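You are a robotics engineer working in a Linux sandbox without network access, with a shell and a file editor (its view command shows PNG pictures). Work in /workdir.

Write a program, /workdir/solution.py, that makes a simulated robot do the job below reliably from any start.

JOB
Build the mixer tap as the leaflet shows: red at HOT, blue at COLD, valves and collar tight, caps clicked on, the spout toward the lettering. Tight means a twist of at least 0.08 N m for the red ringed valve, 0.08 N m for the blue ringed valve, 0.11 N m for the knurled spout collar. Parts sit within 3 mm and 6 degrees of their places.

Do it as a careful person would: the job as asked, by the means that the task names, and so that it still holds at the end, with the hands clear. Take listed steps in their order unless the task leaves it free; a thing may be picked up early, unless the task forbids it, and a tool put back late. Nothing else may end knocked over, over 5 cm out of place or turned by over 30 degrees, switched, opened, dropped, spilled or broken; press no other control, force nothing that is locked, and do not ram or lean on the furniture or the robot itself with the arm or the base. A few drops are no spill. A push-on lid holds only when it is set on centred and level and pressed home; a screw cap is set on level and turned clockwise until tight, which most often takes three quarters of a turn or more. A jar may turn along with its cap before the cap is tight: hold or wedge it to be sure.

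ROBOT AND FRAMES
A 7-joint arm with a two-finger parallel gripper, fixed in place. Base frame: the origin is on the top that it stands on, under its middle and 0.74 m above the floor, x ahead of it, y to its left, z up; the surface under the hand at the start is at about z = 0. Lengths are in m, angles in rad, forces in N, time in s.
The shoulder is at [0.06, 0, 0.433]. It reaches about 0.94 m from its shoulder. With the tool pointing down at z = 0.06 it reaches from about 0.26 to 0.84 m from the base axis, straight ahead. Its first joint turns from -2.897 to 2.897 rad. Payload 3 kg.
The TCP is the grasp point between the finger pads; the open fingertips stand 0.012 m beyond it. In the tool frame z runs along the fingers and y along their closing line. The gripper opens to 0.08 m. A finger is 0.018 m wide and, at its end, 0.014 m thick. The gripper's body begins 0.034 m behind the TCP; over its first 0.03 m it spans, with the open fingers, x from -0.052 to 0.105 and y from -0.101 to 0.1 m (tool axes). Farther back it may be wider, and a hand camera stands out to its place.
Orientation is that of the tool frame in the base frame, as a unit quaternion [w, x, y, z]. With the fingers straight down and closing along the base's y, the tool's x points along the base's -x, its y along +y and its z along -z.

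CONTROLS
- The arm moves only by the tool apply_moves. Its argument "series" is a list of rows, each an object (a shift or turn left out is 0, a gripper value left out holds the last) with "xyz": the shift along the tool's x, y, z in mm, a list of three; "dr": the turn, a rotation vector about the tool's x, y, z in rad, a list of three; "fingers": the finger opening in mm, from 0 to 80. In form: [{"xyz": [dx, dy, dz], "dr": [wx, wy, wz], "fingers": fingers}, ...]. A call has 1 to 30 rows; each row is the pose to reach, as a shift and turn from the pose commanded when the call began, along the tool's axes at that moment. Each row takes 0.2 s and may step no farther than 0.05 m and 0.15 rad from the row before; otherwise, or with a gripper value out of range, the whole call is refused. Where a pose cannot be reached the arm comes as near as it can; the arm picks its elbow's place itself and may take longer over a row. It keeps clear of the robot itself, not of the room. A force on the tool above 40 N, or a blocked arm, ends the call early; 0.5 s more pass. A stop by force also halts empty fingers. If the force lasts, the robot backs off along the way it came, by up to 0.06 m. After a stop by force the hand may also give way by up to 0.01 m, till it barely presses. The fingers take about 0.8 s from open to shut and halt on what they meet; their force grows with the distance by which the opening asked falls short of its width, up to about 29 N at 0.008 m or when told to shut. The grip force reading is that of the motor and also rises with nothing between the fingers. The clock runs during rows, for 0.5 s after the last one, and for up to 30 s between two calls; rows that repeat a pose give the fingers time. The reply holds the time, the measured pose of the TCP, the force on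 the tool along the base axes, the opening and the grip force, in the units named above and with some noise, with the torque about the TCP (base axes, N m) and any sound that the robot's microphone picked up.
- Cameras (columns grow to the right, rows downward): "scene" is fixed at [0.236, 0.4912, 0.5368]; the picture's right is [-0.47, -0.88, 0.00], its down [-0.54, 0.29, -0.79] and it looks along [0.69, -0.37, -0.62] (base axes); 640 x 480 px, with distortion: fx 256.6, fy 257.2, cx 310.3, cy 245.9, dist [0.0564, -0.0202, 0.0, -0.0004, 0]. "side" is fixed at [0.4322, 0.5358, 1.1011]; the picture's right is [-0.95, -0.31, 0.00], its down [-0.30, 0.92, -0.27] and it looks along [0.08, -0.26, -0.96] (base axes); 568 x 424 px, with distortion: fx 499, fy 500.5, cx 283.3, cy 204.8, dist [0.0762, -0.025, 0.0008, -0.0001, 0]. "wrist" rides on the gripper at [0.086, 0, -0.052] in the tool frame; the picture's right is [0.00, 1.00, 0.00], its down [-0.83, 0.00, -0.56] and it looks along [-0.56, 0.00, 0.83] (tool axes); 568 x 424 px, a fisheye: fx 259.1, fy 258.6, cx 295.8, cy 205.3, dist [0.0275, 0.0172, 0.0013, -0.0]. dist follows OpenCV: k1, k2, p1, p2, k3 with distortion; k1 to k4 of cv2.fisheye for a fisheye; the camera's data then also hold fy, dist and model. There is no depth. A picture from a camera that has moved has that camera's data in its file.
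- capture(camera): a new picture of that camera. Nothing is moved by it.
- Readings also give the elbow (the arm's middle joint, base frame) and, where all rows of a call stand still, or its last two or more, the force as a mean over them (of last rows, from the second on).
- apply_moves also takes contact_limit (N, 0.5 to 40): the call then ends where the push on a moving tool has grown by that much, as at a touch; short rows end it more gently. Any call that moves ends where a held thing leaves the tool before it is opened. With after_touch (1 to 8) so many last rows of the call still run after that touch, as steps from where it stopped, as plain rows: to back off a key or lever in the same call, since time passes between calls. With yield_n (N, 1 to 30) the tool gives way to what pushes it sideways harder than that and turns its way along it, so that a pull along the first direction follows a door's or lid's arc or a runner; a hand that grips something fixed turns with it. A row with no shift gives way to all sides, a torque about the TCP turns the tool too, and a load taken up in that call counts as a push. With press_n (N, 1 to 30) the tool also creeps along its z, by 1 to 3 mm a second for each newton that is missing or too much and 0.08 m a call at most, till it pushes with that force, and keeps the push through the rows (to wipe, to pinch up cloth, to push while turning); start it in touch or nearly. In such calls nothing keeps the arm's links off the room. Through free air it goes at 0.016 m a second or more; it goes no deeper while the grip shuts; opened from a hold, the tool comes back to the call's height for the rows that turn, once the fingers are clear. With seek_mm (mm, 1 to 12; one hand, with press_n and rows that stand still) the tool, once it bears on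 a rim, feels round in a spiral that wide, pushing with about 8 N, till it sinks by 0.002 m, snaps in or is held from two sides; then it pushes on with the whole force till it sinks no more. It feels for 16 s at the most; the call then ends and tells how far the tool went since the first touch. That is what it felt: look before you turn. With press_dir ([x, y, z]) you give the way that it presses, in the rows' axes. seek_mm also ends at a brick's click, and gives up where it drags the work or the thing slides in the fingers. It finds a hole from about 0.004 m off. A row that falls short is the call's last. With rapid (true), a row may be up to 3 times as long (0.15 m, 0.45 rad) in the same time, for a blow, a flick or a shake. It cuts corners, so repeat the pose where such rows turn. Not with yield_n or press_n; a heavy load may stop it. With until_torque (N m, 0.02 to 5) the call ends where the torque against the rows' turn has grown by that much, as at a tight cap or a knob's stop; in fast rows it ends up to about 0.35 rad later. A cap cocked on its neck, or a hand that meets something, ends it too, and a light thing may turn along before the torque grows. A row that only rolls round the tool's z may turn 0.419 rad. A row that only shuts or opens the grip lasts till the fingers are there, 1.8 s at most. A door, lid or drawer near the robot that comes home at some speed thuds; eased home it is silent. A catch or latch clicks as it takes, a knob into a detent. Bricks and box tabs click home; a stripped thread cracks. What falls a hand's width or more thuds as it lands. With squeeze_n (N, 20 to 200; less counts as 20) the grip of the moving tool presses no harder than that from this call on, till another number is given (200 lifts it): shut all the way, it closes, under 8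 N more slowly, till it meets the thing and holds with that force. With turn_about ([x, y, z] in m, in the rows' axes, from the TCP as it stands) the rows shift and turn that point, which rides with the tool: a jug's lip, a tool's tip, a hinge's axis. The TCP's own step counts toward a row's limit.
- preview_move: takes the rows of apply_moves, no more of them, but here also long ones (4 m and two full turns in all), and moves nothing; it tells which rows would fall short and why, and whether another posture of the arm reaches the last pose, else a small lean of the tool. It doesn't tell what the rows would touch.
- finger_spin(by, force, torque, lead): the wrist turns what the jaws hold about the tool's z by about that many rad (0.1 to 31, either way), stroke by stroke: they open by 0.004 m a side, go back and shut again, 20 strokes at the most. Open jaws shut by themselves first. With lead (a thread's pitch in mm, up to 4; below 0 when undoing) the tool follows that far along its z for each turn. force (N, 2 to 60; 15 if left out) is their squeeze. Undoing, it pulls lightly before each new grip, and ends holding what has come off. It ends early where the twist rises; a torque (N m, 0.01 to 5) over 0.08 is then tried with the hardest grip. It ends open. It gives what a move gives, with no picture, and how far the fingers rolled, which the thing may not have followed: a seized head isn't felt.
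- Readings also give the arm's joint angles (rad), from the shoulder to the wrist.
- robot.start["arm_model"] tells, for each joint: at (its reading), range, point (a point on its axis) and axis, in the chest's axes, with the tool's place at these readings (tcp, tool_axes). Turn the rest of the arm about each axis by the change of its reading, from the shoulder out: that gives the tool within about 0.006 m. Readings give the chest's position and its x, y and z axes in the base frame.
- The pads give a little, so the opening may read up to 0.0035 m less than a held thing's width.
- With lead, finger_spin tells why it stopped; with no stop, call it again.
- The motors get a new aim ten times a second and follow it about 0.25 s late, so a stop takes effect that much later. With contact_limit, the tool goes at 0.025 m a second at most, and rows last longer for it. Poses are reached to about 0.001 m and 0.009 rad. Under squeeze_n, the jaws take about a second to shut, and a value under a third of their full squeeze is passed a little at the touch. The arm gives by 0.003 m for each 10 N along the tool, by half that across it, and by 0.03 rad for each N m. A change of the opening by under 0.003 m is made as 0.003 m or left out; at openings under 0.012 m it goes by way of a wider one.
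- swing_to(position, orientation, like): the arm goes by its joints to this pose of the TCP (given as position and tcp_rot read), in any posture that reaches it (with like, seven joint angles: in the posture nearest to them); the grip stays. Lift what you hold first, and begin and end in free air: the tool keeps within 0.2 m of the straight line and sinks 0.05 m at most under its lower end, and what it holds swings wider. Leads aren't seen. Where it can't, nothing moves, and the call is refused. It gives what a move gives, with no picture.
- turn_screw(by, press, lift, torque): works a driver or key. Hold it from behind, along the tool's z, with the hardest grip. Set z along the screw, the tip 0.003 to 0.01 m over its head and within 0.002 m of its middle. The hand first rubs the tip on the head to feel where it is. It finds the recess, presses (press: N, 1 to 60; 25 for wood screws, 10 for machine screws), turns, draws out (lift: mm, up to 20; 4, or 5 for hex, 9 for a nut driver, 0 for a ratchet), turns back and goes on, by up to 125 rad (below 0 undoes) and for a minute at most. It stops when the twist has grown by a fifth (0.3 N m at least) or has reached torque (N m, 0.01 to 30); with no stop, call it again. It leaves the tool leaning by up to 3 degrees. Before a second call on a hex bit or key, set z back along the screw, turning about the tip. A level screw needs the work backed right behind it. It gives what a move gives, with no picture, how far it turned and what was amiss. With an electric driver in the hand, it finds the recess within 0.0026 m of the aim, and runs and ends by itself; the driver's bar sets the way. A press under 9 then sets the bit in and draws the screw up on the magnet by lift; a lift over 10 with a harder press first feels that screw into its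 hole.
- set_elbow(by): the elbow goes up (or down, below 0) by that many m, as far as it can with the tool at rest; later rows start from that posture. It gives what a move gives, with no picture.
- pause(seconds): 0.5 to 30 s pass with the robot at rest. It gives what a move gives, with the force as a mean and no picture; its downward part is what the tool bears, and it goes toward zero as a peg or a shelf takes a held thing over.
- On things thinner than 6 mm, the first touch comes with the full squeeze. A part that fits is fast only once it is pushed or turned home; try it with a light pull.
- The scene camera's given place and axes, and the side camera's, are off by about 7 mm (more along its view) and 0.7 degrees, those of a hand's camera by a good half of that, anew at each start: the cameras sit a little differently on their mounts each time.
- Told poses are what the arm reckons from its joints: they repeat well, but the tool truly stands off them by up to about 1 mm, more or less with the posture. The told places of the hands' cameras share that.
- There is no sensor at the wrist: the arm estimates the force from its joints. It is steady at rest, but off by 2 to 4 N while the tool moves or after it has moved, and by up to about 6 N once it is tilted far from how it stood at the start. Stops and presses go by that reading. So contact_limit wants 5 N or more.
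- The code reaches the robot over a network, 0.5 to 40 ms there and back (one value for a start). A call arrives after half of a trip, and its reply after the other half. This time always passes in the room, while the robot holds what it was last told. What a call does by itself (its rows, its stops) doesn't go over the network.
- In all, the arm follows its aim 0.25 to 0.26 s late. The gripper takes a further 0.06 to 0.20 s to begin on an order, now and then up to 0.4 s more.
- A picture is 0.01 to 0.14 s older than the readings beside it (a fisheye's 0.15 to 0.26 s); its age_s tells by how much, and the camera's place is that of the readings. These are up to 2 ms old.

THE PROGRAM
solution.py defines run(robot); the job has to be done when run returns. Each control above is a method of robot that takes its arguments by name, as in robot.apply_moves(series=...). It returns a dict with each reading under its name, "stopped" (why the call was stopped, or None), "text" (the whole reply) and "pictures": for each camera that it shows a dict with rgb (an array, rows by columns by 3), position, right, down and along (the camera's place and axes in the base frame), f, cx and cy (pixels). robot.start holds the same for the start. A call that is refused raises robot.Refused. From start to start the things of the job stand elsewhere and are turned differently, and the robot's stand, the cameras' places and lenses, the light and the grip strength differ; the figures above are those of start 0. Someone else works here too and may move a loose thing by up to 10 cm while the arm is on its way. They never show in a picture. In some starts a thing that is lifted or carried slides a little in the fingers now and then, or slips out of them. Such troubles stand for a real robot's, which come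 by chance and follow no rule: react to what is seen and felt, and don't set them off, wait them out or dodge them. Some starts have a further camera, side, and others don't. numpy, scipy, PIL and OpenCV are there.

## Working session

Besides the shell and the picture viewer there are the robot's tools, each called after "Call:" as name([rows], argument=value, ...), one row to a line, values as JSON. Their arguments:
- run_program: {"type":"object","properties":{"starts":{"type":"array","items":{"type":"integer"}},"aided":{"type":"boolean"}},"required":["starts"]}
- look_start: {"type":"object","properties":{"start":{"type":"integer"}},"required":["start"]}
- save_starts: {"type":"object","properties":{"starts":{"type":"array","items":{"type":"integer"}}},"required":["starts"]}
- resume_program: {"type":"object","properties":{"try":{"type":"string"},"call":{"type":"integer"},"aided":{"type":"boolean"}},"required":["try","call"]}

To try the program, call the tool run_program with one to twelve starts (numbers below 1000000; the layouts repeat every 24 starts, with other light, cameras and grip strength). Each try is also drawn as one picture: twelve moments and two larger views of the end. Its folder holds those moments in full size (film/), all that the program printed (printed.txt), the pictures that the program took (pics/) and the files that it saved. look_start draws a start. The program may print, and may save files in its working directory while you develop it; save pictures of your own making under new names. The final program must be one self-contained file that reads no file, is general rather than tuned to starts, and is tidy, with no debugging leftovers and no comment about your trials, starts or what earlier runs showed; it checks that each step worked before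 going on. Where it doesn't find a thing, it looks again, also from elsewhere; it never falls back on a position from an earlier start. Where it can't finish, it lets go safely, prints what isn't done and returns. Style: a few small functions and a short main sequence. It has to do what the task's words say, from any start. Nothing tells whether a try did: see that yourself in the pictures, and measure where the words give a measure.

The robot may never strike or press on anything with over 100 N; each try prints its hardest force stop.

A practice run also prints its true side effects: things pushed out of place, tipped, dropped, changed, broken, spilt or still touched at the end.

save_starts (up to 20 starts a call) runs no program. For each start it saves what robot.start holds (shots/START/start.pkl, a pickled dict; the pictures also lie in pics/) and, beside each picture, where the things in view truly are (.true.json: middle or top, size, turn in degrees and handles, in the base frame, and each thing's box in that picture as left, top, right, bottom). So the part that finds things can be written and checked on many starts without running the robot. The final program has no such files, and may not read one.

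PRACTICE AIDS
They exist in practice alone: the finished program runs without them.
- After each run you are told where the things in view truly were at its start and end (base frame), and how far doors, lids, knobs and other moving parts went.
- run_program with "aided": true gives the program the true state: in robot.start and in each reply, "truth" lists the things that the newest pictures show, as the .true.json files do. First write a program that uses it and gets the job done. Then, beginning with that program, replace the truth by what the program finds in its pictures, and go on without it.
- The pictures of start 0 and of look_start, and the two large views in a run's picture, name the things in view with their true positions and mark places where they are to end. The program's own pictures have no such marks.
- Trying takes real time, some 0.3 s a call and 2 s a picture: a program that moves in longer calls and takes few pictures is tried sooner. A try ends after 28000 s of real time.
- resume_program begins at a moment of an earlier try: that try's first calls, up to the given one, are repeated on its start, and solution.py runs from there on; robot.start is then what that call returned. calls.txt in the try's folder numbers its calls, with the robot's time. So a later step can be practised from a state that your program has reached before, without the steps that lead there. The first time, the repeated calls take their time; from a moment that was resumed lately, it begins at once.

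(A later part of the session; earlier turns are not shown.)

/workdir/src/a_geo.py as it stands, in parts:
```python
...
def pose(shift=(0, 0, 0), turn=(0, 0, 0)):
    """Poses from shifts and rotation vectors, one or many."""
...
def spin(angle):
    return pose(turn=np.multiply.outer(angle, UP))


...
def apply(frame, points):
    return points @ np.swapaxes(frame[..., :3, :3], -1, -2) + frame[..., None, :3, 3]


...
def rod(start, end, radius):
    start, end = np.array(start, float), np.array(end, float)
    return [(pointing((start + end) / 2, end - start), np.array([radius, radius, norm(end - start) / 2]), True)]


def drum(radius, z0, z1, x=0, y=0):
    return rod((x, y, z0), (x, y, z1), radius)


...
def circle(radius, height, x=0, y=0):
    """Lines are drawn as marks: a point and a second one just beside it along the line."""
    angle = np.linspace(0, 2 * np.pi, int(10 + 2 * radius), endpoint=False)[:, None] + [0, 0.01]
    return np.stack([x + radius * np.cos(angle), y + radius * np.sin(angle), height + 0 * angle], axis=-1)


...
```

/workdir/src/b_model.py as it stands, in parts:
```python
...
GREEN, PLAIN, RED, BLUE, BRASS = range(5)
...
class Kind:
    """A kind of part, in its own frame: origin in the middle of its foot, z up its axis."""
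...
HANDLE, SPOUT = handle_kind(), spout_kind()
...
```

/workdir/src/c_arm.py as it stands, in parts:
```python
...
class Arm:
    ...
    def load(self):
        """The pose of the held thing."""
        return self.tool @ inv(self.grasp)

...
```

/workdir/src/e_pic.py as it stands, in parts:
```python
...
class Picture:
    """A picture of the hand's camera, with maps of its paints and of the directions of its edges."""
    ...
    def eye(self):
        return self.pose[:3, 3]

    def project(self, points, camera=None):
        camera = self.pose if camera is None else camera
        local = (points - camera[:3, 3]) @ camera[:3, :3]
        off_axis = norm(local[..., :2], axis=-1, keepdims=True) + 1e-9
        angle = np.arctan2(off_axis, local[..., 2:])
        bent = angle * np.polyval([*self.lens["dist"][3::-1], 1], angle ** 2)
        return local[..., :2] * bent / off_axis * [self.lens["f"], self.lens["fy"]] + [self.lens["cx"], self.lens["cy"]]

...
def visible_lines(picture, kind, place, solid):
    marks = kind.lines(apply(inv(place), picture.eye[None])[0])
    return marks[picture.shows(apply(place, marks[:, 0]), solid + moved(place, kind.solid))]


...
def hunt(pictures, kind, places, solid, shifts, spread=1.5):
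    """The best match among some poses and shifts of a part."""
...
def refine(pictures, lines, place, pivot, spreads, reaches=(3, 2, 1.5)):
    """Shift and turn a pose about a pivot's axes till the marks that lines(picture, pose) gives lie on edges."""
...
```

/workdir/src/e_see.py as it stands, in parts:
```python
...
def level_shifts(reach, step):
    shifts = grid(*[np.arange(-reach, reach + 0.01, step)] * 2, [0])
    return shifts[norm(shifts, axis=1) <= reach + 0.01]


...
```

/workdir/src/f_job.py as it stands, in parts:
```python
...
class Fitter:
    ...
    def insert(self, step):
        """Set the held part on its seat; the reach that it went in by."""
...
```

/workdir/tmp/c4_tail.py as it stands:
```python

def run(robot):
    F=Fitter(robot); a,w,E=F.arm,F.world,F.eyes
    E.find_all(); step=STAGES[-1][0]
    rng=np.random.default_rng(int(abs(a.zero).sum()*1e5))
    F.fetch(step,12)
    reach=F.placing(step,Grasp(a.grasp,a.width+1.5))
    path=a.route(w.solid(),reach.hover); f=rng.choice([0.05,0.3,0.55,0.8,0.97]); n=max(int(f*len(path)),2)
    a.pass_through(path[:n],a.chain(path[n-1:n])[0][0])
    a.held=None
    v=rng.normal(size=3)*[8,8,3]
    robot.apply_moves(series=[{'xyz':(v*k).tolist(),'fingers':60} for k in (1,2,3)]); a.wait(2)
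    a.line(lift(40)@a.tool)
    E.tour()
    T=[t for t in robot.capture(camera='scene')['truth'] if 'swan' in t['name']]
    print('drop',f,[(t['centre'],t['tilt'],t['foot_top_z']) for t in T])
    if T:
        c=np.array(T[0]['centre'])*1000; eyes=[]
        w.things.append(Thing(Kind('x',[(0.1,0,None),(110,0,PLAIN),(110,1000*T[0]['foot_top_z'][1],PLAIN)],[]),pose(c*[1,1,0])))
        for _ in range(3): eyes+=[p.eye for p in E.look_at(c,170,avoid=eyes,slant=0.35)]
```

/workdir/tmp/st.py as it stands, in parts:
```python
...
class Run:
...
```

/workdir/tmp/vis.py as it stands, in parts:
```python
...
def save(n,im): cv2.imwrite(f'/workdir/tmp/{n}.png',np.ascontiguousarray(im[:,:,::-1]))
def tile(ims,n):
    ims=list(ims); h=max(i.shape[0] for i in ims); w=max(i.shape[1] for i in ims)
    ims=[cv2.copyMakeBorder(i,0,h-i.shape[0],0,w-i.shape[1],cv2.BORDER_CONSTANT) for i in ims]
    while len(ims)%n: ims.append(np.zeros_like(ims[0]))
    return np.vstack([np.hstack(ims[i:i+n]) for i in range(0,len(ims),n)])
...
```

Call:
run_program(starts=[200,201,202,203,204,205,206,207,208,209,210,211], aided=true)

```text
start 200: the program ran to its end; ended at 130 s after 81 calls; force stops 0; side effects: none; picture: runs/043_start200/film.png
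truly, at the start (base frame, m): valve shroud middle [0.11, 0.45, 0.012], turned 42.0 degrees; cross handle middle [0.189, 0.141, 0.009], turned -91.0 degrees; valve shroud middle [0.734, 0.361, 0.012], turned -5.0 degrees; cross handle middle [0.499, 0.175, 0.009], turned 81.0 degrees; spout bush middle [0.403, 0.158, 0.02], turned 150.0 degrees; swan neck spout middle [0.616, 0.455, 0.106], turned 90.0 degrees; red ringed valve middle [0.39, 0.512, 0.011], turned 111.0 degrees; red handle cap middle [0.145, 0.286, 0.007], turned 101.0 degrees; blue ringed valve middle [0.442, 0.516, 0.011], turned -56.0 degrees; blue handle cap middle [0.661, 0.389, 0.007], turned -42.0 degrees; knurled spout collar middle [0.657, 0.302, 0.014], turned 27.0 degrees; leaflet middle [0.331, 0.653, 0.133], turned -4.0 degrees
truly, at the end (base frame, m): valve shroud middle [0.11, 0.45, 0.012], turned 42.0 degrees; cross handle middle [0.189, 0.141, 0.009], turned -91.0 degrees; valve shroud middle [0.734, 0.361, 0.012], turned -5.0 degrees; cross handle middle [0.499, 0.175, 0.009], turned 81.0 degrees; spout bush middle [0.403, 0.158, 0.02], turned 150.0 degrees; swan neck spout middle [1.037, 0.357, 0.011], turned 80.0 degrees; red ringed valve middle [0.39, 0.512, 0.011], turned 111.0 degrees; red handle cap middle [0.145, 0.286, 0.007], turned 101.0 degrees; blue ringed valve middle [0.442, 0.516, 0.011], turned -56.0 degrees; blue handle cap middle [0.661, 0.389, 0.007], turned -42.0 degrees; knurled spout collar middle [0.657, 0.302, 0.014], turned 27.0 degrees; leaflet middle [0.331, 0.653, 0.133], turned -4.0 degrees
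 | cpu 26

start 201: the program ran to its end; ended at 155 s after 82 calls; force stops 1, the hardest at 44 N; side effects: none; picture: runs/043_start201/film.png
truly, at the start (base frame, m): valve shroud middle [0.813, 0.085, 0.012], turned -178.0 degrees; cross handle middle [0.432, 0.345, 0.009], turned -116.0 degrees; valve shroud middle [0.462, 0.208, 0.012], turned -86.0 degrees; cross handle middle [0.345, 0.051, 0.009], turned 52.0 degrees; spout bush middle [0.631, 0.313, 0.02], turned -161.0 degrees; swan neck spout middle [0.522, -0.121, 0.106], turned -45.0 degrees; red ringed valve middle [0.755, 0.035, 0.011], turned -74.0 degrees; red handle cap middle [0.756, 0.241, 0.007], turned 173.0 degrees; blue ringed valve middle [0.691, -0.032, 0.011], turned 109.0 degrees; blue handle cap middle [0.405, 0.006, 0.007], turned -71.0 degrees; knurled spout collar middle [0.43, -0.076, 0.014], turned 36.0 degrees
truly, at the end (base frame, m): valve shroud middle [0.813, 0.085, 0.012], turned -178.0 degrees; cross handle middle [0.432, 0.345, 0.009], turned -116.0 degrees; valve shroud middle [0.462, 0.208, 0.012], turned -86.0 degrees; cross handle middle [0.345, 0.051, 0.009], turned 52.0 degrees; spout bush middle [0.631, 0.313, 0.02], turned -161.0 degrees; swan neck spout middle [0.514, 0.165, 0.137], turned -122.0 degrees; red ringed valve middle [0.755, 0.035, 0.011], turned -74.0 degrees; red handle cap middle [0.756, 0.241, 0.007], turned 173.0 degrees; blue ringed valve middle [0.691, -0.032, 0.011], turned 109.0 degrees; blue handle cap middle [0.405, 0.006, 0.007], turned -71.0 degrees; knurled spout collar middle [0.43, -0.076, 0.014], turned 36.0 degrees
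 | cpu 33

start 202: the program ran to its end; ended at 145 s after 78 calls; force stops 2, the hardest at 56 N; side effects: none; picture: runs/043_start202/film.png
truly, at the start (base frame, m): valve shroud middle [0.241, 0.072, 0.012], turned 129.0 degrees; cross handle middle [0.359, 0.125, 0.009], turned -63.0 degrees; valve shroud middle [0.833, 0.002, 0.012], turned 47.0 degrees; cross handle middle [0.646, -0.019, 0.009], turned -143.0 degrees; spout bush middle [0.503, -0.015, 0.02], turned 148.0 degrees; swan neck spout middle [0.816, 0.255, 0.106], turned 90.0 degrees; red ringed valve middle [0.615, 0.307, 0.011], turned 55.0 degrees; red handle cap middle [0.29, 0.213, 0.007], turned 149.0 degrees; blue ringed valve middle [0.63, 0.255, 0.051], turned 0.0 degrees; blue handle cap middle [0.851, 0.147, 0.007], turned -161.0 degrees; knurled spout collar middle [0.857, 0.2, 0.014], turned -7.0 degrees; leaflet middle [0.47, 0.45, 0.133], turned -1.0 degrees
truly, at the end (base frame, m): valve shroud middle [0.241, 0.072, 0.012], turned 129.0 degrees; cross handle middle [0.359, 0.125, 0.009], turned -63.0 degrees; valve shroud middle [0.833, 0.002, 0.012], turned 47.0 degrees; cross handle middle [0.646, -0.019, 0.009], turned -143.0 degrees; spout bush middle [0.503, -0.015, 0.02], turned 148.0 degrees; swan neck spout middle [0.785, 0.306, 0.107], turned 155.0 degrees; red ringed valve middle [0.615, 0.307, 0.011], turned 55.0 degrees; red handle cap middle [0.29, 0.213, 0.007], turned 149.0 degrees; blue ringed valve middle [0.63, 0.255, 0.051], turned 0.0 degrees; blue handle cap middle [0.851, 0.147, 0.007], turned -161.0 degrees; knurled spout collar middle [0.857, 0.2, 0.014], turned -7.0 degrees; leaflet middle [0.47, 0.45, 0.133], turned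 -1.0 degrees
 | cpu 27

start 203: the program ran to its end; ended at 154 s after 83 calls; force stops 0; side effects: none; picture: runs/043_start203/film.png
truly, at the start (base frame, m): valve shroud middle [0.16, 0.534, 0.012], turned 166.0 degrees; cross handle middle [0.343, 0.631, 0.009], turned 57.0 degrees; valve shroud middle [0.163, 0.376, 0.012], turned -138.0 degrees; cross handle middle [0.186, 0.102, 0.009], turned 134.0 degrees; spout bush middle [0.276, 0.749, 0.02], turned 54.0 degrees; swan neck spout middle [0.455, 0.084, 0.106], turned 0.0 degrees; red ringed valve middle [0.507, 0.331, 0.011], turned -150.0 degrees; red handle cap middle [0.303, 0.531, 0.007], turned 13.0 degrees; blue ringed valve middle [0.501, 0.292, 0.011], turned -159.0 degrees; blue handle cap middle [0.3, 0.069, 0.007], turned -29.0 degrees; knurled spout collar middle [0.245, -0.033, 0.014], turned 137.0 degrees
truly, at the end (base frame, m): valve shroud middle [0.16, 0.534, 0.012], turned 166.0 degrees; cross handle middle [0.343, 0.631, 0.009], turned 57.0 degrees; valve shroud middle [0.163, 0.376, 0.012], turned -138.0 degrees; cross handle middle [0.186, 0.102, 0.009], turned 134.0 degrees; spout bush middle [0.276, 0.749, 0.02], turned 54.0 degrees; swan neck spout middle [0.71, -0.131, 0.012], turned -175.0 degrees; red ringed valve middle [0.507, 0.331, 0.011], turned -150.0 degrees; red handle cap middle [0.303, 0.531, 0.007], turned 13.0 degrees; blue ringed valve middle [0.501, 0.292, 0.011], turned -159.0 degrees; blue handle cap middle [0.3, 0.069, 0.007], turned -29.0 degrees; knurled spout collar middle [0.245, -0.033, 0.014], turned 137.0 degrees
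 | cpu 30

start 204: the program ran to its end; ended at 127 s after 74 calls; force stops 0; side effects: none; picture: runs/043_start204/film.png
truly, at the start (base frame, m): valve shroud middle [0.25, 0.021, 0.012], turned -132.0 degrees; cross handle middle [0.236, -0.064, 0.009], turned -167.0 degrees; valve shroud middle [0.704, 0.296, 0.012], turned 167.0 degrees; cross handle middle [0.621, 0.036, 0.009], turned -92.0 degrees; spout bush middle [0.248, 0.274, 0.02], turned 164.0 degrees; swan neck spout middle [0.566, 0.305, 0.106], turned 90.0 degrees; red ringed valve middle [0.355, 0.262, 0.011], turned 112.0 degrees; red handle cap middle [0.15, 0.232, 0.007], turned -156.0 degrees; blue ringed valve middle [0.394, 0.261, 0.035], turned 99.0 degrees; blue handle cap middle [0.63, 0.127, 0.007], turned -35.0 degrees; knurled spout collar middle [0.748, 0.091, 0.014], turned -140.0 degrees; leaflet middle [0.277, 0.51, 0.133], turned 1.0 degrees
truly, at the end (base frame, m): valve shroud middle [0.25, 0.021, 0.012], turned -132.0 degrees; cross handle middle [0.236, -0.064, 0.009], turned -167.0 degrees; valve shroud middle [0.704, 0.296, 0.012], turned 167.0 degrees; cross handle middle [0.621, 0.036, 0.009], turned -92.0 degrees; spout bush middle [0.248, 0.274, 0.02], turned 164.0 degrees; swan neck spout middle [0.909, 0.04, 0.012], turned -3.0 degrees; red ringed valve middle [0.355, 0.262, 0.011], turned 112.0 degrees; red handle cap middle [0.15, 0.232, 0.007], turned -156.0 degrees; blue ringed valve middle [0.394, 0.261, 0.035], turned 99.0 degrees; blue handle cap middle [0.63, 0.127, 0.007], turned -35.0 degrees; knurled spout collar middle [0.748, 0.091, 0.014], turned -140.0 degrees
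 | cpu 23

start 205: the program ran to its end; ended at 155 s after 81 calls; force stops 0; side effects: none; picture: runs/043_start205/film.png
truly, at the start (base frame, m): valve shroud middle [0.424, 0.312, 0.012], turned -42.0 degrees; cross handle middle [0.712, 0.217, 0.009], turned 8.0 degrees; valve shroud middle [0.361, 0.14, 0.012], turned 141.0 degrees; cross handle middle [0.261, 0.073, 0.009], turned -9.0 degrees; spout bush middle [0.628, 0.293, 0.02], turned 74.0 degrees; swan neck spout middle [0.452, -0.192, 0.106], turned -45.0 degrees; red ringed valve middle [0.657, -0.083, 0.011], turned -149.0 degrees; red handle cap middle [0.698, 0.041, 0.007], turned -179.0 degrees; blue ringed valve middle [0.602, -0.122, 0.011], turned 111.0 degrees; blue handle cap middle [0.38, -0.155, 0.007], turned -165.0 degrees; knurled spout collar middle [0.278, -0.139, 0.014], turned 61.0 degrees; leaflet middle [0.776, -0.149, 0.133], turned -132.0 degrees
truly, at the end (base frame, m): valve shroud middle [0.424, 0.312, 0.012], turned -42.0 degrees; cross handle middle [0.712, 0.21, 0.009], turned 19.0 degrees; valve shroud middle [0.361, 0.14, 0.012], turned 141.0 degrees; cross handle middle [0.261, 0.073, 0.009], turned -9.0 degrees; spout bush middle [0.481, 0.309, 0.012], turned 173.0 degrees; swan neck spout middle [0.691, 0.338, 0.012], turned 89.0 degrees; red ringed valve middle [0.657, -0.083, 0.011], turned -149.0 degrees; red handle cap middle [0.705, 0.035, 0.007], turned 179.0 degrees; blue ringed valve middle [0.602, -0.122, 0.011], turned 111.0 degrees; blue handle cap middle [0.38, -0.155, 0.007], turned -165.0 degrees; knurled spout collar middle [0.278, -0.139, 0.014], turned 61.0 degrees
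 | cpu 34

start 206: the program ran to its end; ended at 118 s after 73 calls; force stops 0; side effects: none; picture: runs/043_start206/film.png
truly, at the start (base frame, m): valve shroud middle [0.323, 0.242, 0.012], turned 112.0 degrees; cross handle middle [0.084, 0.324, 0.009], turned 13.0 degrees; valve shroud middle [0.44, 0.314, 0.012], turned -21.0 degrees; cross handle middle [0.537, 0.676, 0.009], turned -151.0 degrees; spout bush middle [0.411, 0.375, 0.02], turned -160.0 degrees; swan neck spout middle [0.397, 0.687, 0.106], turned 135.0 degrees; red ringed valve middle [0.246, 0.468, 0.011], turned 129.0 degrees; red handle cap middle [0.254, 0.222, 0.007], turned 161.0 degrees; blue ringed valve middle [0.285, 0.639, 0.011], turned 128.0 degrees; blue handle cap middle [0.474, 0.622, 0.007], turned 160.0 degrees; knurled spout collar middle [0.649, 0.497, 0.014], turned -38.0 degrees; leaflet middle [-0.019, 0.557, 0.133], turned 44.0 degrees
truly, at the end (base frame, m): valve shroud middle [0.323, 0.242, 0.012], turned 112.0 degrees; cross handle middle [0.084, 0.324, 0.009], turned 13.0 degrees; valve shroud middle [0.44, 0.314, 0.012], turned -21.0 degrees; cross handle middle [0.537, 0.676, 0.009], turned -151.0 degrees; spout bush middle [0.411, 0.375, 0.02], turned -160.0 degrees; swan neck spout middle [0.6, 1.067, 0.011], turned 145.0 degrees; red ringed valve middle [0.246, 0.468, 0.011], turned 129.0 degrees; red handle cap middle [0.254, 0.222, 0.007], turned 161.0 degrees; blue ringed valve middle [0.285, 0.639, 0.011], turned 128.0 degrees; blue handle cap middle [0.474, 0.622, 0.007], turned 160.0 degrees; knurled spout collar middle [0.649, 0.497, 0.014], turned -38.0 degrees; leaflet middle [-0.019, 0.557, 0.133], turned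 44.0 degrees
 | cpu 22

start 207: the program ran to its end; ended at 154 s after 82 calls; force stops 0; side effects: none; picture: runs/043_start207/film.png
truly, at the start (base frame, m): valve shroud middle [0.748, 0.239, 0.012], turned -135.0 degrees; cross handle middle [0.487, 0.427, 0.009], turned -123.0 degrees; valve shroud middle [0.252, 0.224, 0.012], turned 168.0 degrees; cross handle middle [0.346, 0.324, 0.009], turned 153.0 degrees; spout bush middle [0.748, 0.315, 0.02], turned -79.0 degrees; swan neck spout middle [0.487, -0.015, 0.106], turned -45.0 degrees; red ringed valve middle [0.679, 0.116, 0.011], turned -37.0 degrees; red handle cap middle [0.811, 0.361, 0.007], turned 22.0 degrees; blue ringed valve middle [0.619, 0.117, 0.051], turned -135.0 degrees; blue handle cap middle [0.349, 0.092, 0.007], turned 36.0 degrees; knurled spout collar middle [0.349, 0.021, 0.014], turned -140.0 degrees
truly, at the end (base frame, m): valve shroud middle [0.748, 0.239, 0.012], turned -135.0 degrees; cross handle middle [0.487, 0.427, 0.009], turned -123.0 degrees; valve shroud middle [0.252, 0.224, 0.012], turned 168.0 degrees; cross handle middle [0.346, 0.324, 0.009], turned 153.0 degrees; spout bush middle [0.748, 0.315, 0.02], turned -79.0 degrees; swan neck spout middle [0.209, -0.13, 0.012], turned -93.0 degrees; red ringed valve middle [0.679, 0.116, 0.011], turned -37.0 degrees; red handle cap middle [0.811, 0.361, 0.007], turned 22.0 degrees; blue ringed valve middle [0.619, 0.117, 0.051], turned -135.0 degrees; blue handle cap middle [0.349, 0.092, 0.007], turned 36.0 degrees; knurled spout collar middle [0.34, 0.021, 0.014], turned -146.0 degrees
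 | cpu 25

start 208: the program ran to its end; ended at 145 s after 81 calls; force stops 0; side effects: none; picture: runs/043_start208/film.png
truly, at the start (base frame, m): valve shroud middle [0.223, 0.404, 0.012], turned -21.0 degrees; cross handle middle [0.179, 0.239, 0.009], turned 44.0 degrees; valve shroud middle [0.667, 0.052, 0.012], turned 69.0 degrees; cross handle middle [0.451, 0.113, 0.009], turned 42.0 degrees; spout bush middle [0.313, 0.173, 0.02], turned -40.0 degrees; swan neck spout middle [0.666, 0.405, 0.106], turned 90.0 degrees; red ringed valve middle [0.409, 0.45, 0.011], turned -106.0 degrees; red handle cap middle [0.234, 0.346, 0.007], turned -77.0 degrees; blue ringed valve middle [0.501, 0.486, 0.011], turned -52.0 degrees; blue handle cap middle [0.691, 0.34, 0.007], turned -37.0 degrees; knurled spout collar middle [0.843, 0.251, 0.014], turned 88.0 degrees; leaflet middle [0.275, 0.602, 0.133], turned 3.0 degrees
truly, at the end (base frame, m): valve shroud middle [0.223, 0.404, 0.012], turned -21.0 degrees; cross handle middle [0.179, 0.239, 0.009], turned 44.0 degrees; valve shroud middle [0.667, 0.052, 0.012], turned 69.0 degrees; cross handle middle [0.451, 0.113, 0.009], turned 42.0 degrees; spout bush middle [0.313, 0.173, 0.02], turned -40.0 degrees; swan neck spout middle [0.667, 0.409, 0.111], turned 93.0 degrees; red ringed valve middle [0.409, 0.45, 0.011], turned -106.0 degrees; red handle cap middle [0.234, 0.346, 0.007], turned -77.0 degrees; blue ringed valve middle [0.501, 0.486, 0.011], turned -52.0 degrees; blue handle cap middle [0.691, 0.34, 0.007], turned -37.0 degrees; knurled spout collar middle [0.843, 0.251, 0.014], turned 88.0 degrees
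 | cpu 33

start 209: the program ran to its end; ended at 120 s after 71 calls; force stops 0; side effects: tap spout on the floor; picture: runs/043_start209/film.png
truly, at the start (base frame, m): valve shroud middle [0.254, 0.256, 0.012], turned 134.0 degrees; cross handle middle [0.36, 0.143, 0.009], turned 103.0 degrees; valve shroud middle [0.582, 0.126, 0.012], turned 143.0 degrees; cross handle middle [0.501, 0.156, 0.009], turned -72.0 degrees; spout bush middle [0.123, 0.39, 0.02], turned -53.0 degrees; swan neck spout middle [0.716, 0.455, 0.106], turned 90.0 degrees; red ringed valve middle [0.46, 0.455, 0.051], turned 0.0 degrees; red handle cap middle [0.21, 0.4, 0.007], turned -170.0 degrees; blue ringed valve middle [0.536, 0.552, 0.011], turned -176.0 degrees; blue handle cap middle [0.736, 0.299, 0.007], turned 54.0 degrees; knurled spout collar middle [0.815, 0.148, 0.014], turned -175.0 degrees; leaflet middle [0.295, 0.626, 0.133], turned 11.0 degrees
truly, at the end (base frame, m): valve shroud middle [0.254, 0.256, 0.012], turned 134.0 degrees; cross handle middle [0.36, 0.143, 0.009], turned 103.0 degrees; valve shroud middle [0.582, 0.126, 0.012], turned 143.0 degrees; cross handle middle [0.501, 0.156, 0.009], turned -72.0 degrees; spout bush middle [0.123, 0.39, 0.02], turned -53.0 degrees; swan neck spout middle [0.547, -1.073, -0.728], turned 76.0 degrees; red ringed valve middle [0.46, 0.455, 0.051], turned 0.0 degrees; red handle cap middle [0.21, 0.4, 0.007], turned -170.0 degrees; blue ringed valve middle [0.536, 0.552, 0.011], turned -176.0 degrees; blue handle cap middle [0.736, 0.299, 0.007], turned 54.0 degrees; knurled spout collar middle [0.815, 0.148, 0.014], turned -175.0 degrees; leaflet middle [0.295, 0.626, 0.133], turned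 11.0 degrees
    return _nx.concatenate(arrs, 0, dtype=dtype, casting=casting)
           ~~~~~~~~~~~~~~~^^^^^^^^^^^^^^^^^^^^^^^^^^^^^^^^^^^^^^^
ValueError: need at least one array to concatenate | cpu 19

start 210: the program ran to its end; ended at 165 s after 86 calls; force stops 0; side effects: none; picture: runs/043_start210/film.png
truly, at the start (base frame, m): valve shroud middle [0.22, 0.729, 0.012], turned 143.0 degrees; cross handle middle [0.083, 0.789, 0.009], turned -78.0 degrees; valve shroud middle [0.34, 0.067, 0.012], turned 124.0 degrees; cross handle middle [0.129, 0.516, 0.009], turned -53.0 degrees; spout bush middle [0.42, 0.662, 0.02], turned 167.0 degrees; swan neck spout middle [0.455, 0.284, 0.106], turned 0.0 degrees; red ringed valve middle [0.403, 0.51, 0.011], turned 179.0 degrees; red handle cap middle [0.373, 0.751, 0.007], turned -94.0 degrees; blue ringed valve middle [0.418, 0.474, 0.026], turned -71.0 degrees; blue handle cap middle [0.407, 0.259, 0.007], turned -113.0 degrees; knurled spout collar middle [0.286, 0.218, 0.014], turned 30.0 degrees
truly, at the end (base frame, m): valve shroud middle [0.22, 0.729, 0.012], turned 143.0 degrees; cross handle middle [0.083, 0.789, 0.009], turned -78.0 degrees; valve shroud middle [0.34, 0.067, 0.012], turned 124.0 degrees; cross handle middle [0.127, 0.515, 0.009], turned -52.0 degrees; spout bush middle [0.42, 0.662, 0.02], turned 167.0 degrees; swan neck spout middle [-0.01, 0.568, 0.012], turned -38.0 degrees; red ringed valve middle [0.403, 0.51, 0.011], turned 179.0 degrees; red handle cap middle [0.373, 0.751, 0.007], turned -94.0 degrees; blue ringed valve middle [0.418, 0.474, 0.026], turned -71.0 degrees; blue handle cap middle [0.407, 0.259, 0.007], turned -113.0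 degrees; knurled spout collar middle [0.286, 0.218, 0.014], turned 30.0 degrees
 | cpu 29

start 211: the program ran to its end; ended at 136 s after 78 calls; force stops 0; side effects: tap spout on the floor; picture: runs/043_start211/film.png
truly, at the start (base frame, m): valve shroud middle [0.43, 0.733, 0.012], turned -120.0 degrees; cross handle middle [0.242, 0.672, 0.009], turned -32.0 degrees; valve shroud middle [0.185, 0.388, 0.012], turned 127.0 degrees; cross handle middle [0.227, 0.078, 0.009], turned -3.0 degrees; spout bush middle [0.171, 0.536, 0.02], turned -33.0 degrees; swan neck spout middle [0.455, 0.184, 0.106], turned 0.0 degrees; red ringed valve middle [0.406, 0.4, 0.011], turned 3.0 degrees; red handle cap middle [0.397, 0.673, 0.007], turned -137.0 degrees; blue ringed valve middle [0.503, 0.31, 0.011], turned 162.0 degrees; blue handle cap middle [0.285, 0.156, 0.007], turned 8.0 degrees; knurled spout collar middle [0.363, -0.048, 0.014], turned 107.0 degrees
truly, at the end (base frame, m): valve shroud middle [0.43, 0.733, 0.012], turned -120.0 degrees; cross handle middle [0.242, 0.672, 0.009], turned -32.0 degrees; valve shroud middle [0.185, 0.388, 0.012], turned 127.0 degrees; cross handle middle [0.227, 0.078, 0.009], turned -3.0 degrees; spout bush middle [0.171, 0.536, 0.02], turned -33.0 degrees; swan neck spout middle [-1.007, 0.452, -0.728], turned -119.0 degrees; red ringed valve middle [0.406, 0.4, 0.011], turned 3.0 degrees; red handle cap middle [0.397, 0.673, 0.007], turned -137.0 degrees; blue ringed valve middle [0.503, 0.31, 0.011], turned 162.0 degrees; blue handle cap middle [0.285, 0.156, 0.007], turned 8.0 degrees; knurled spout collar middle [0.363, -0.048, 0.014], turned 107.0 degrees; leaflet middle [0.623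, 0.601, 0.133], turned -76.0 degrees
    return _nx.concatenate(arrs, 0, dtype=dtype, casting=casting)
           ~~~~~~~~~~~~~~~^^^^^^^^^^^^^^^^^^^^^^^^^^^^^^^^^^^^^^^
ValueError: need at least one array to concatenate | cpu 24
```

```bash
cd /workdir
python3 - <<'E'
import sys; sys.path.insert(0,'tmp')
from st import *
ims=[]
for s,ks in ((203,(-4,-3)),(205,(-4,-2)),(210,(-3,-2))):
    R=Run(f'043_start{s}'); ks_=[k for k,l in enumerate(R.log) if l['cam']=='wrist']
    f=[x for x in sorted(glob.glob(R.dir+'/pics/*wrist.png'))]
    for k in ks: ims.append(vis.load(f[k+1])['rgb'])
vis.save('a',vis.tile(ims,2))
E
```

```text
(no output)
```

View /workdir/tmp/a.png

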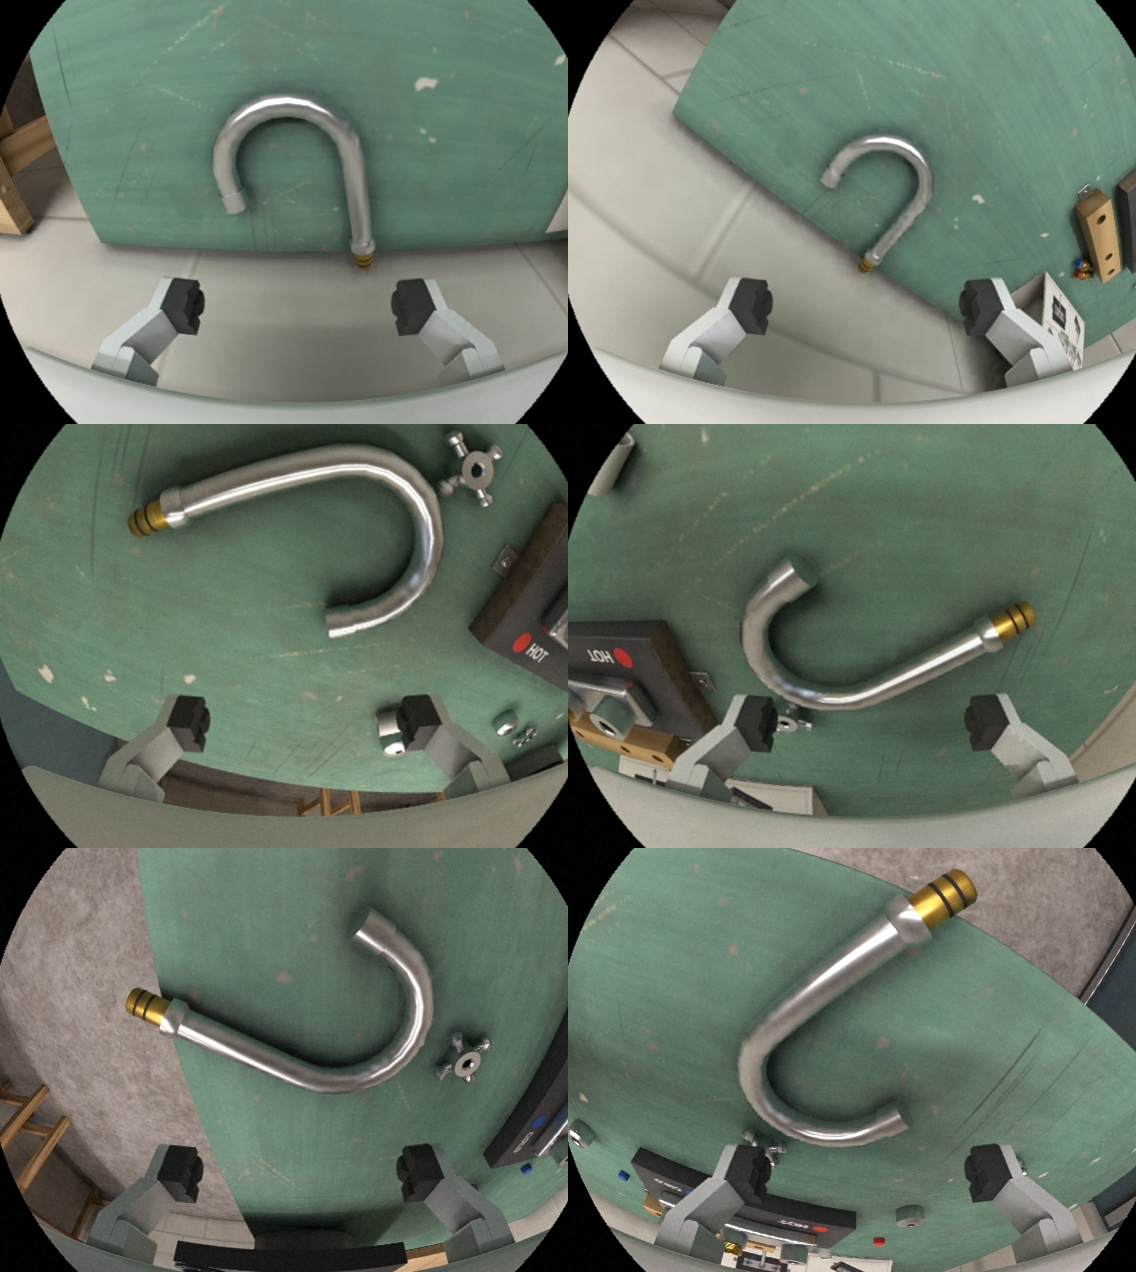

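```bash
cd /workdir; cat > tmp/t22.py <<'E'
from st import *
def pics(s):
    R=Run(f'043_start{s}'); f=[x for x in sorted(glob.glob(R.dir+'/pics/*wrist.png')) if not x.split('/')[-1].startswith('000')]
    L=[l for l in R.log if l['cam']=='wrist']; assert len(f)==len(L)
    return R,[Picture(vis.load(x),l['state']['mount'],l['state']['green'],l['state']['width']) for x,l in zip(f,L)]
def fit(s):
    R,P=pics(s); t=[t for l in R.log[-3:] for t in l['truth'] if 'swan' in t['name']][-1]
    c=np.array(t['centre'])*1000; print(t)
    cand=[pose([*c[:2],11.5])@spin(a)@pose(turn=(f*np.pi/2,0,0))@pose((-55,0,-102)) for a in np.arange(0,6.28,.05) for f in(1,-1)]
    th=hunt(P[-3:],SPOUT,cand,[],level_shifts(6,2),2.5)
    pl=refine(P[-3:],lambda v,at:visible_lines(v,SPOUT,at,[]),th.pose,th.pose@pose((40,0,110)),[3,3,3,.03,.03,.03],(5,3,2))
    return R,P,pl
if __name__=='__main__':
    ims=[]
    for s,k in((210,-1),(205,-3)):
        R,P,pl=fit(s); print(np.round(pl,2))
        p=P[k]; xs,zs=np.arange(-30,140,.25),np.arange(-10,215,.25)
        G=np.stack([*np.meshgrid(xs,zs[::-1])],-1); pts=apply(pl,np.stack([G[...,0],0*G[...,0],G[...,1]],-1).reshape(-1,3)).reshape(*G.shape[:2],3)
        px=p.project(pts).astype(np.float32); im=cv2.remap(p.lens['rgb'],px[...,0],px[...,1],cv2.INTER_CUBIC)
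        m=apply(pl,visible_lines(p,SPOUT,pl,[]))[:,0]; e=apply(inv(pl),p.eye[None])[0]; m=apply(inv(pl),m); q=e+(m-e)*(e[1]/(e[1]-m[:,1]))[:,None]
        for x,_,z in q: cv2.circle(im,(int((x+30)*4),int((215-z)*4)),1,(0,255,255),-1)
        print('eye',e); ims.append(im)
    vis.save('a',vis.tile(ims,2))
E
python3 tmp/t22.py
```

```text
{'name': 'swan neck spout', 'centre': [-0.01, 0.568, 0.012], 'size': [0.027, 0.136, 0.202], 'yaw': -38.0, 'tilt': 91, 'foot_top_z': [-0.003, 0.028]}
[[ 5.0000e-01  1.0000e-02  8.7000e-01 -1.2797e+02]
 [ 8.7000e-01  1.0000e-02 -5.0000e-01  5.7304e+02]
 [-1.0000e-02  1.0000e+00 -0.0000e+00  1.1770e+01]
 [ 0.0000e+00  0.0000e+00  0.0000e+00  1.0000e+00]]
eye [-23.34630752 131.5136607   47.24333811]
{'name': 'swan neck spout', 'centre': [0.691, 0.338, 0.012], 'size': [0.027, 0.136, 0.202], 'yaw': 89.0, 'tilt': 91, 'foot_top_z': [-0.003, 0.028]}
[[-9.9000e-01 -4.0000e-02 -1.4000e-01  7.6418e+02]
 [ 1.4000e-01  3.0000e-02 -9.9000e-01  4.3285e+02]
 [ 4.0000e-02 -1.0000e+00 -2.0000e-02  1.2420e+01]
 [ 0.0000e+00  0.0000e+00  0.0000e+00  1.0000e+00]]
eye [  10.67452273 -163.02563381  110.10487418]
```

View /workdir/tmp/a.png

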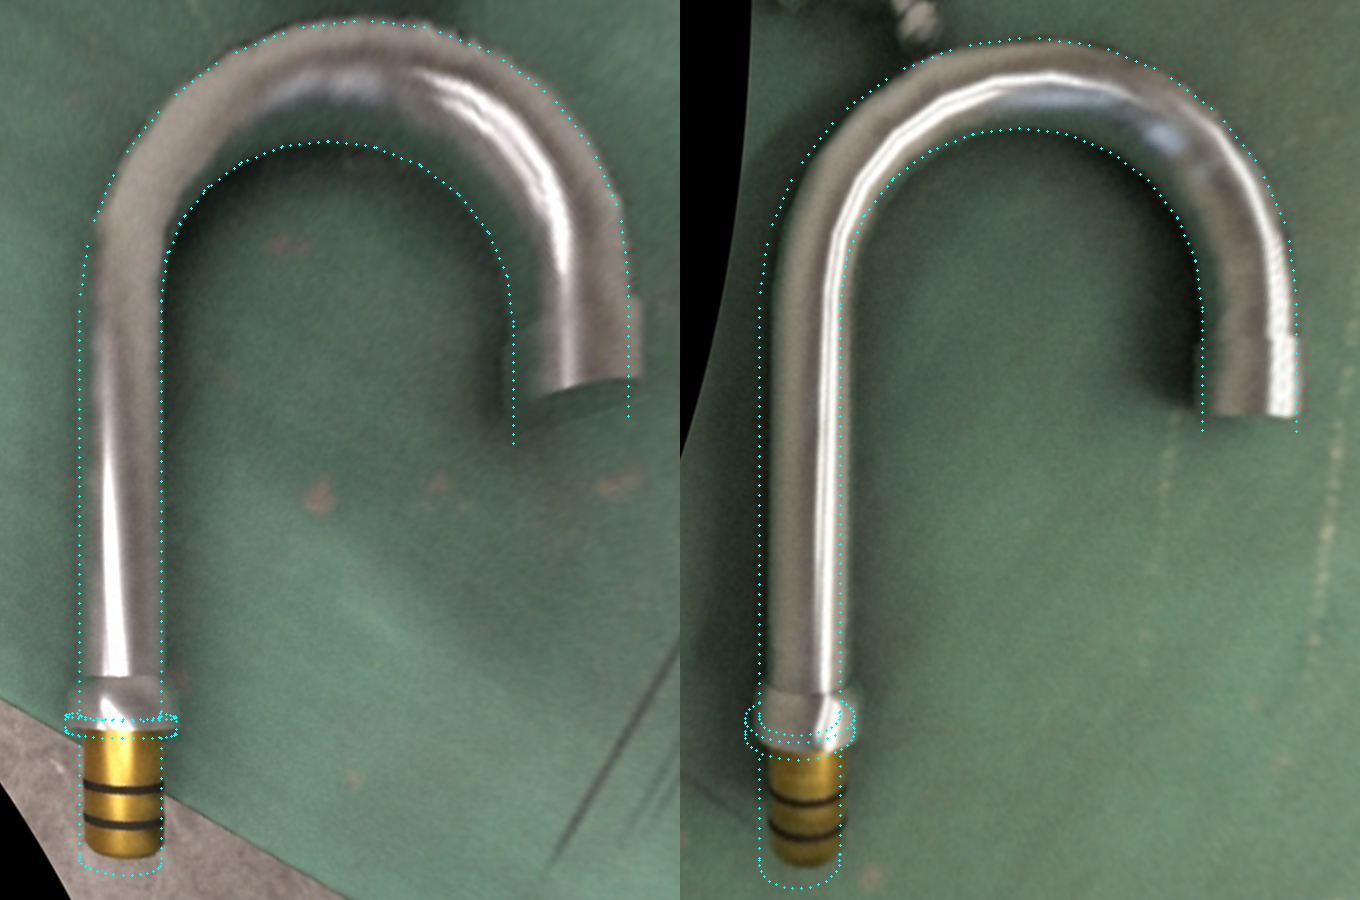

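```bash
cd /workdir; cat > tmp/t23.py <<'E'
from t22 import *
def kind(q):
    path = [(0, 0, q['cz'])] + [(q['R'] + q['R'] * np.cos(a), 0, q['zc'] + q['R'] * np.sin(a)) for a in np.linspace(np.pi, 0, 13)] + [(2*q['R'], 0, q['az']+q['al'])]
    return Kind("spout", [(q['rf']-1.5,0,None),(q['rf'], 2, BRASS), (q['rf'], q['L'], BRASS), (q['F'], q['L'], None), (q['F'], q['L']+q['h'], None), (q['cr'], q['cz'], PLAIN)],[],[],
                tubes=sum((rod(a, b, q['r']) for a, b in zip(path, path[1:])), [])+drum(q['ar'],q['az'],q['az']+q['al'],2*q['R']), symmetry=1)
q=dict(rf=9.8,L=30,F=13.5,h=3,cr=11,cz=42,r=11,R=55,zc=136,az=106,al=18,ar=12)
for a in sys.argv[1:]: k,v=a.split('='); q[k]=float(v)
K=kind(q); ims=[]
for s,ks in((210,(-1,-2)),(205,(-3,))):
    R,P,pl=fit(s)
    ex=np.vstack([circle(q['ar'],q['az'],2*q['R'])])
    for _ in range(2): pl=refine(P[-3:],lambda v,at:(lambda m:m[(m[:,0,2]<45)|(m[:,0,2]>120)])(visible_lines(v,K,at,[])),pl,pl@pose((40,0,110)),[3,3,3,.03,.03,.03],(6,4,3,2))
    print(np.round(pl[2],3))
    for k in ks:
      for (x0,x1,z0,z1) in ((-22,22,-10,60),(88,132,95,165)):
        p=P[k]; S=5; xs,zs=np.arange(x0,x1,1/S),np.arange(z0,z1,1/S)
        G=np.stack([*np.meshgrid(xs,zs[::-1])],-1); pts=apply(pl,np.stack([G[...,0],0*G[...,0],G[...,1]],-1).reshape(-1,3)).reshape(*G.shape[:2],3)
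        px=p.project(pts).astype(np.float32); im=cv2.remap(p.lens['rgb'],px[...,0],px[...,1],cv2.INTER_CUBIC)
        m=np.vstack([visible_lines(p,K,pl,[]),ex])[:,0]; e=apply(inv(pl),p.eye[None])[0]; w=e+(m-e)*(e[1]/(e[1]-m[:,1]))[:,None]
        for x,_,z in w: cv2.circle(im,(int(((x-x0)*S)*8),int(((z1-z)*S-1)*8)),8,(0,255,255),-1,cv2.LINE_AA,3)
        ims.append(im)
      im=p.lens['rgb'].copy()
      for u,v in p.project(apply(pl,m))[::2]: cv2.circle(im,(int(u*8),int(v*8)),4,(0,255,255),-1,cv2.LINE_AA,3)
      u,v=p.project(apply(pl,np.array([[55,0,170.]]))[0]).astype(int); u=np.clip(u,110,450); v=np.clip(v,88,330)
      ims.append(cv2.resize(im[v-87:v+88,u-110:u+110],None,fx=2,fy=2,interpolation=cv2.INTER_CUBIC))
vis.save('a',np.vstack([np.hstack(ims[i:i+3]) for i in range(0,len(ims),3)]))
E
python3 tmp/t23.py | tail -3
```

```text
[ 8.0000e-03  1.0000e+00 -2.5000e-02  1.4312e+01]
{'name': 'swan neck spout', 'centre': [0.691, 0.338, 0.012], 'size': [0.027, 0.136, 0.202], 'yaw': 89.0, 'tilt': 91, 'foot_top_z': [-0.003, 0.028]}
[ 0.061 -0.997 -0.051 14.399]
```

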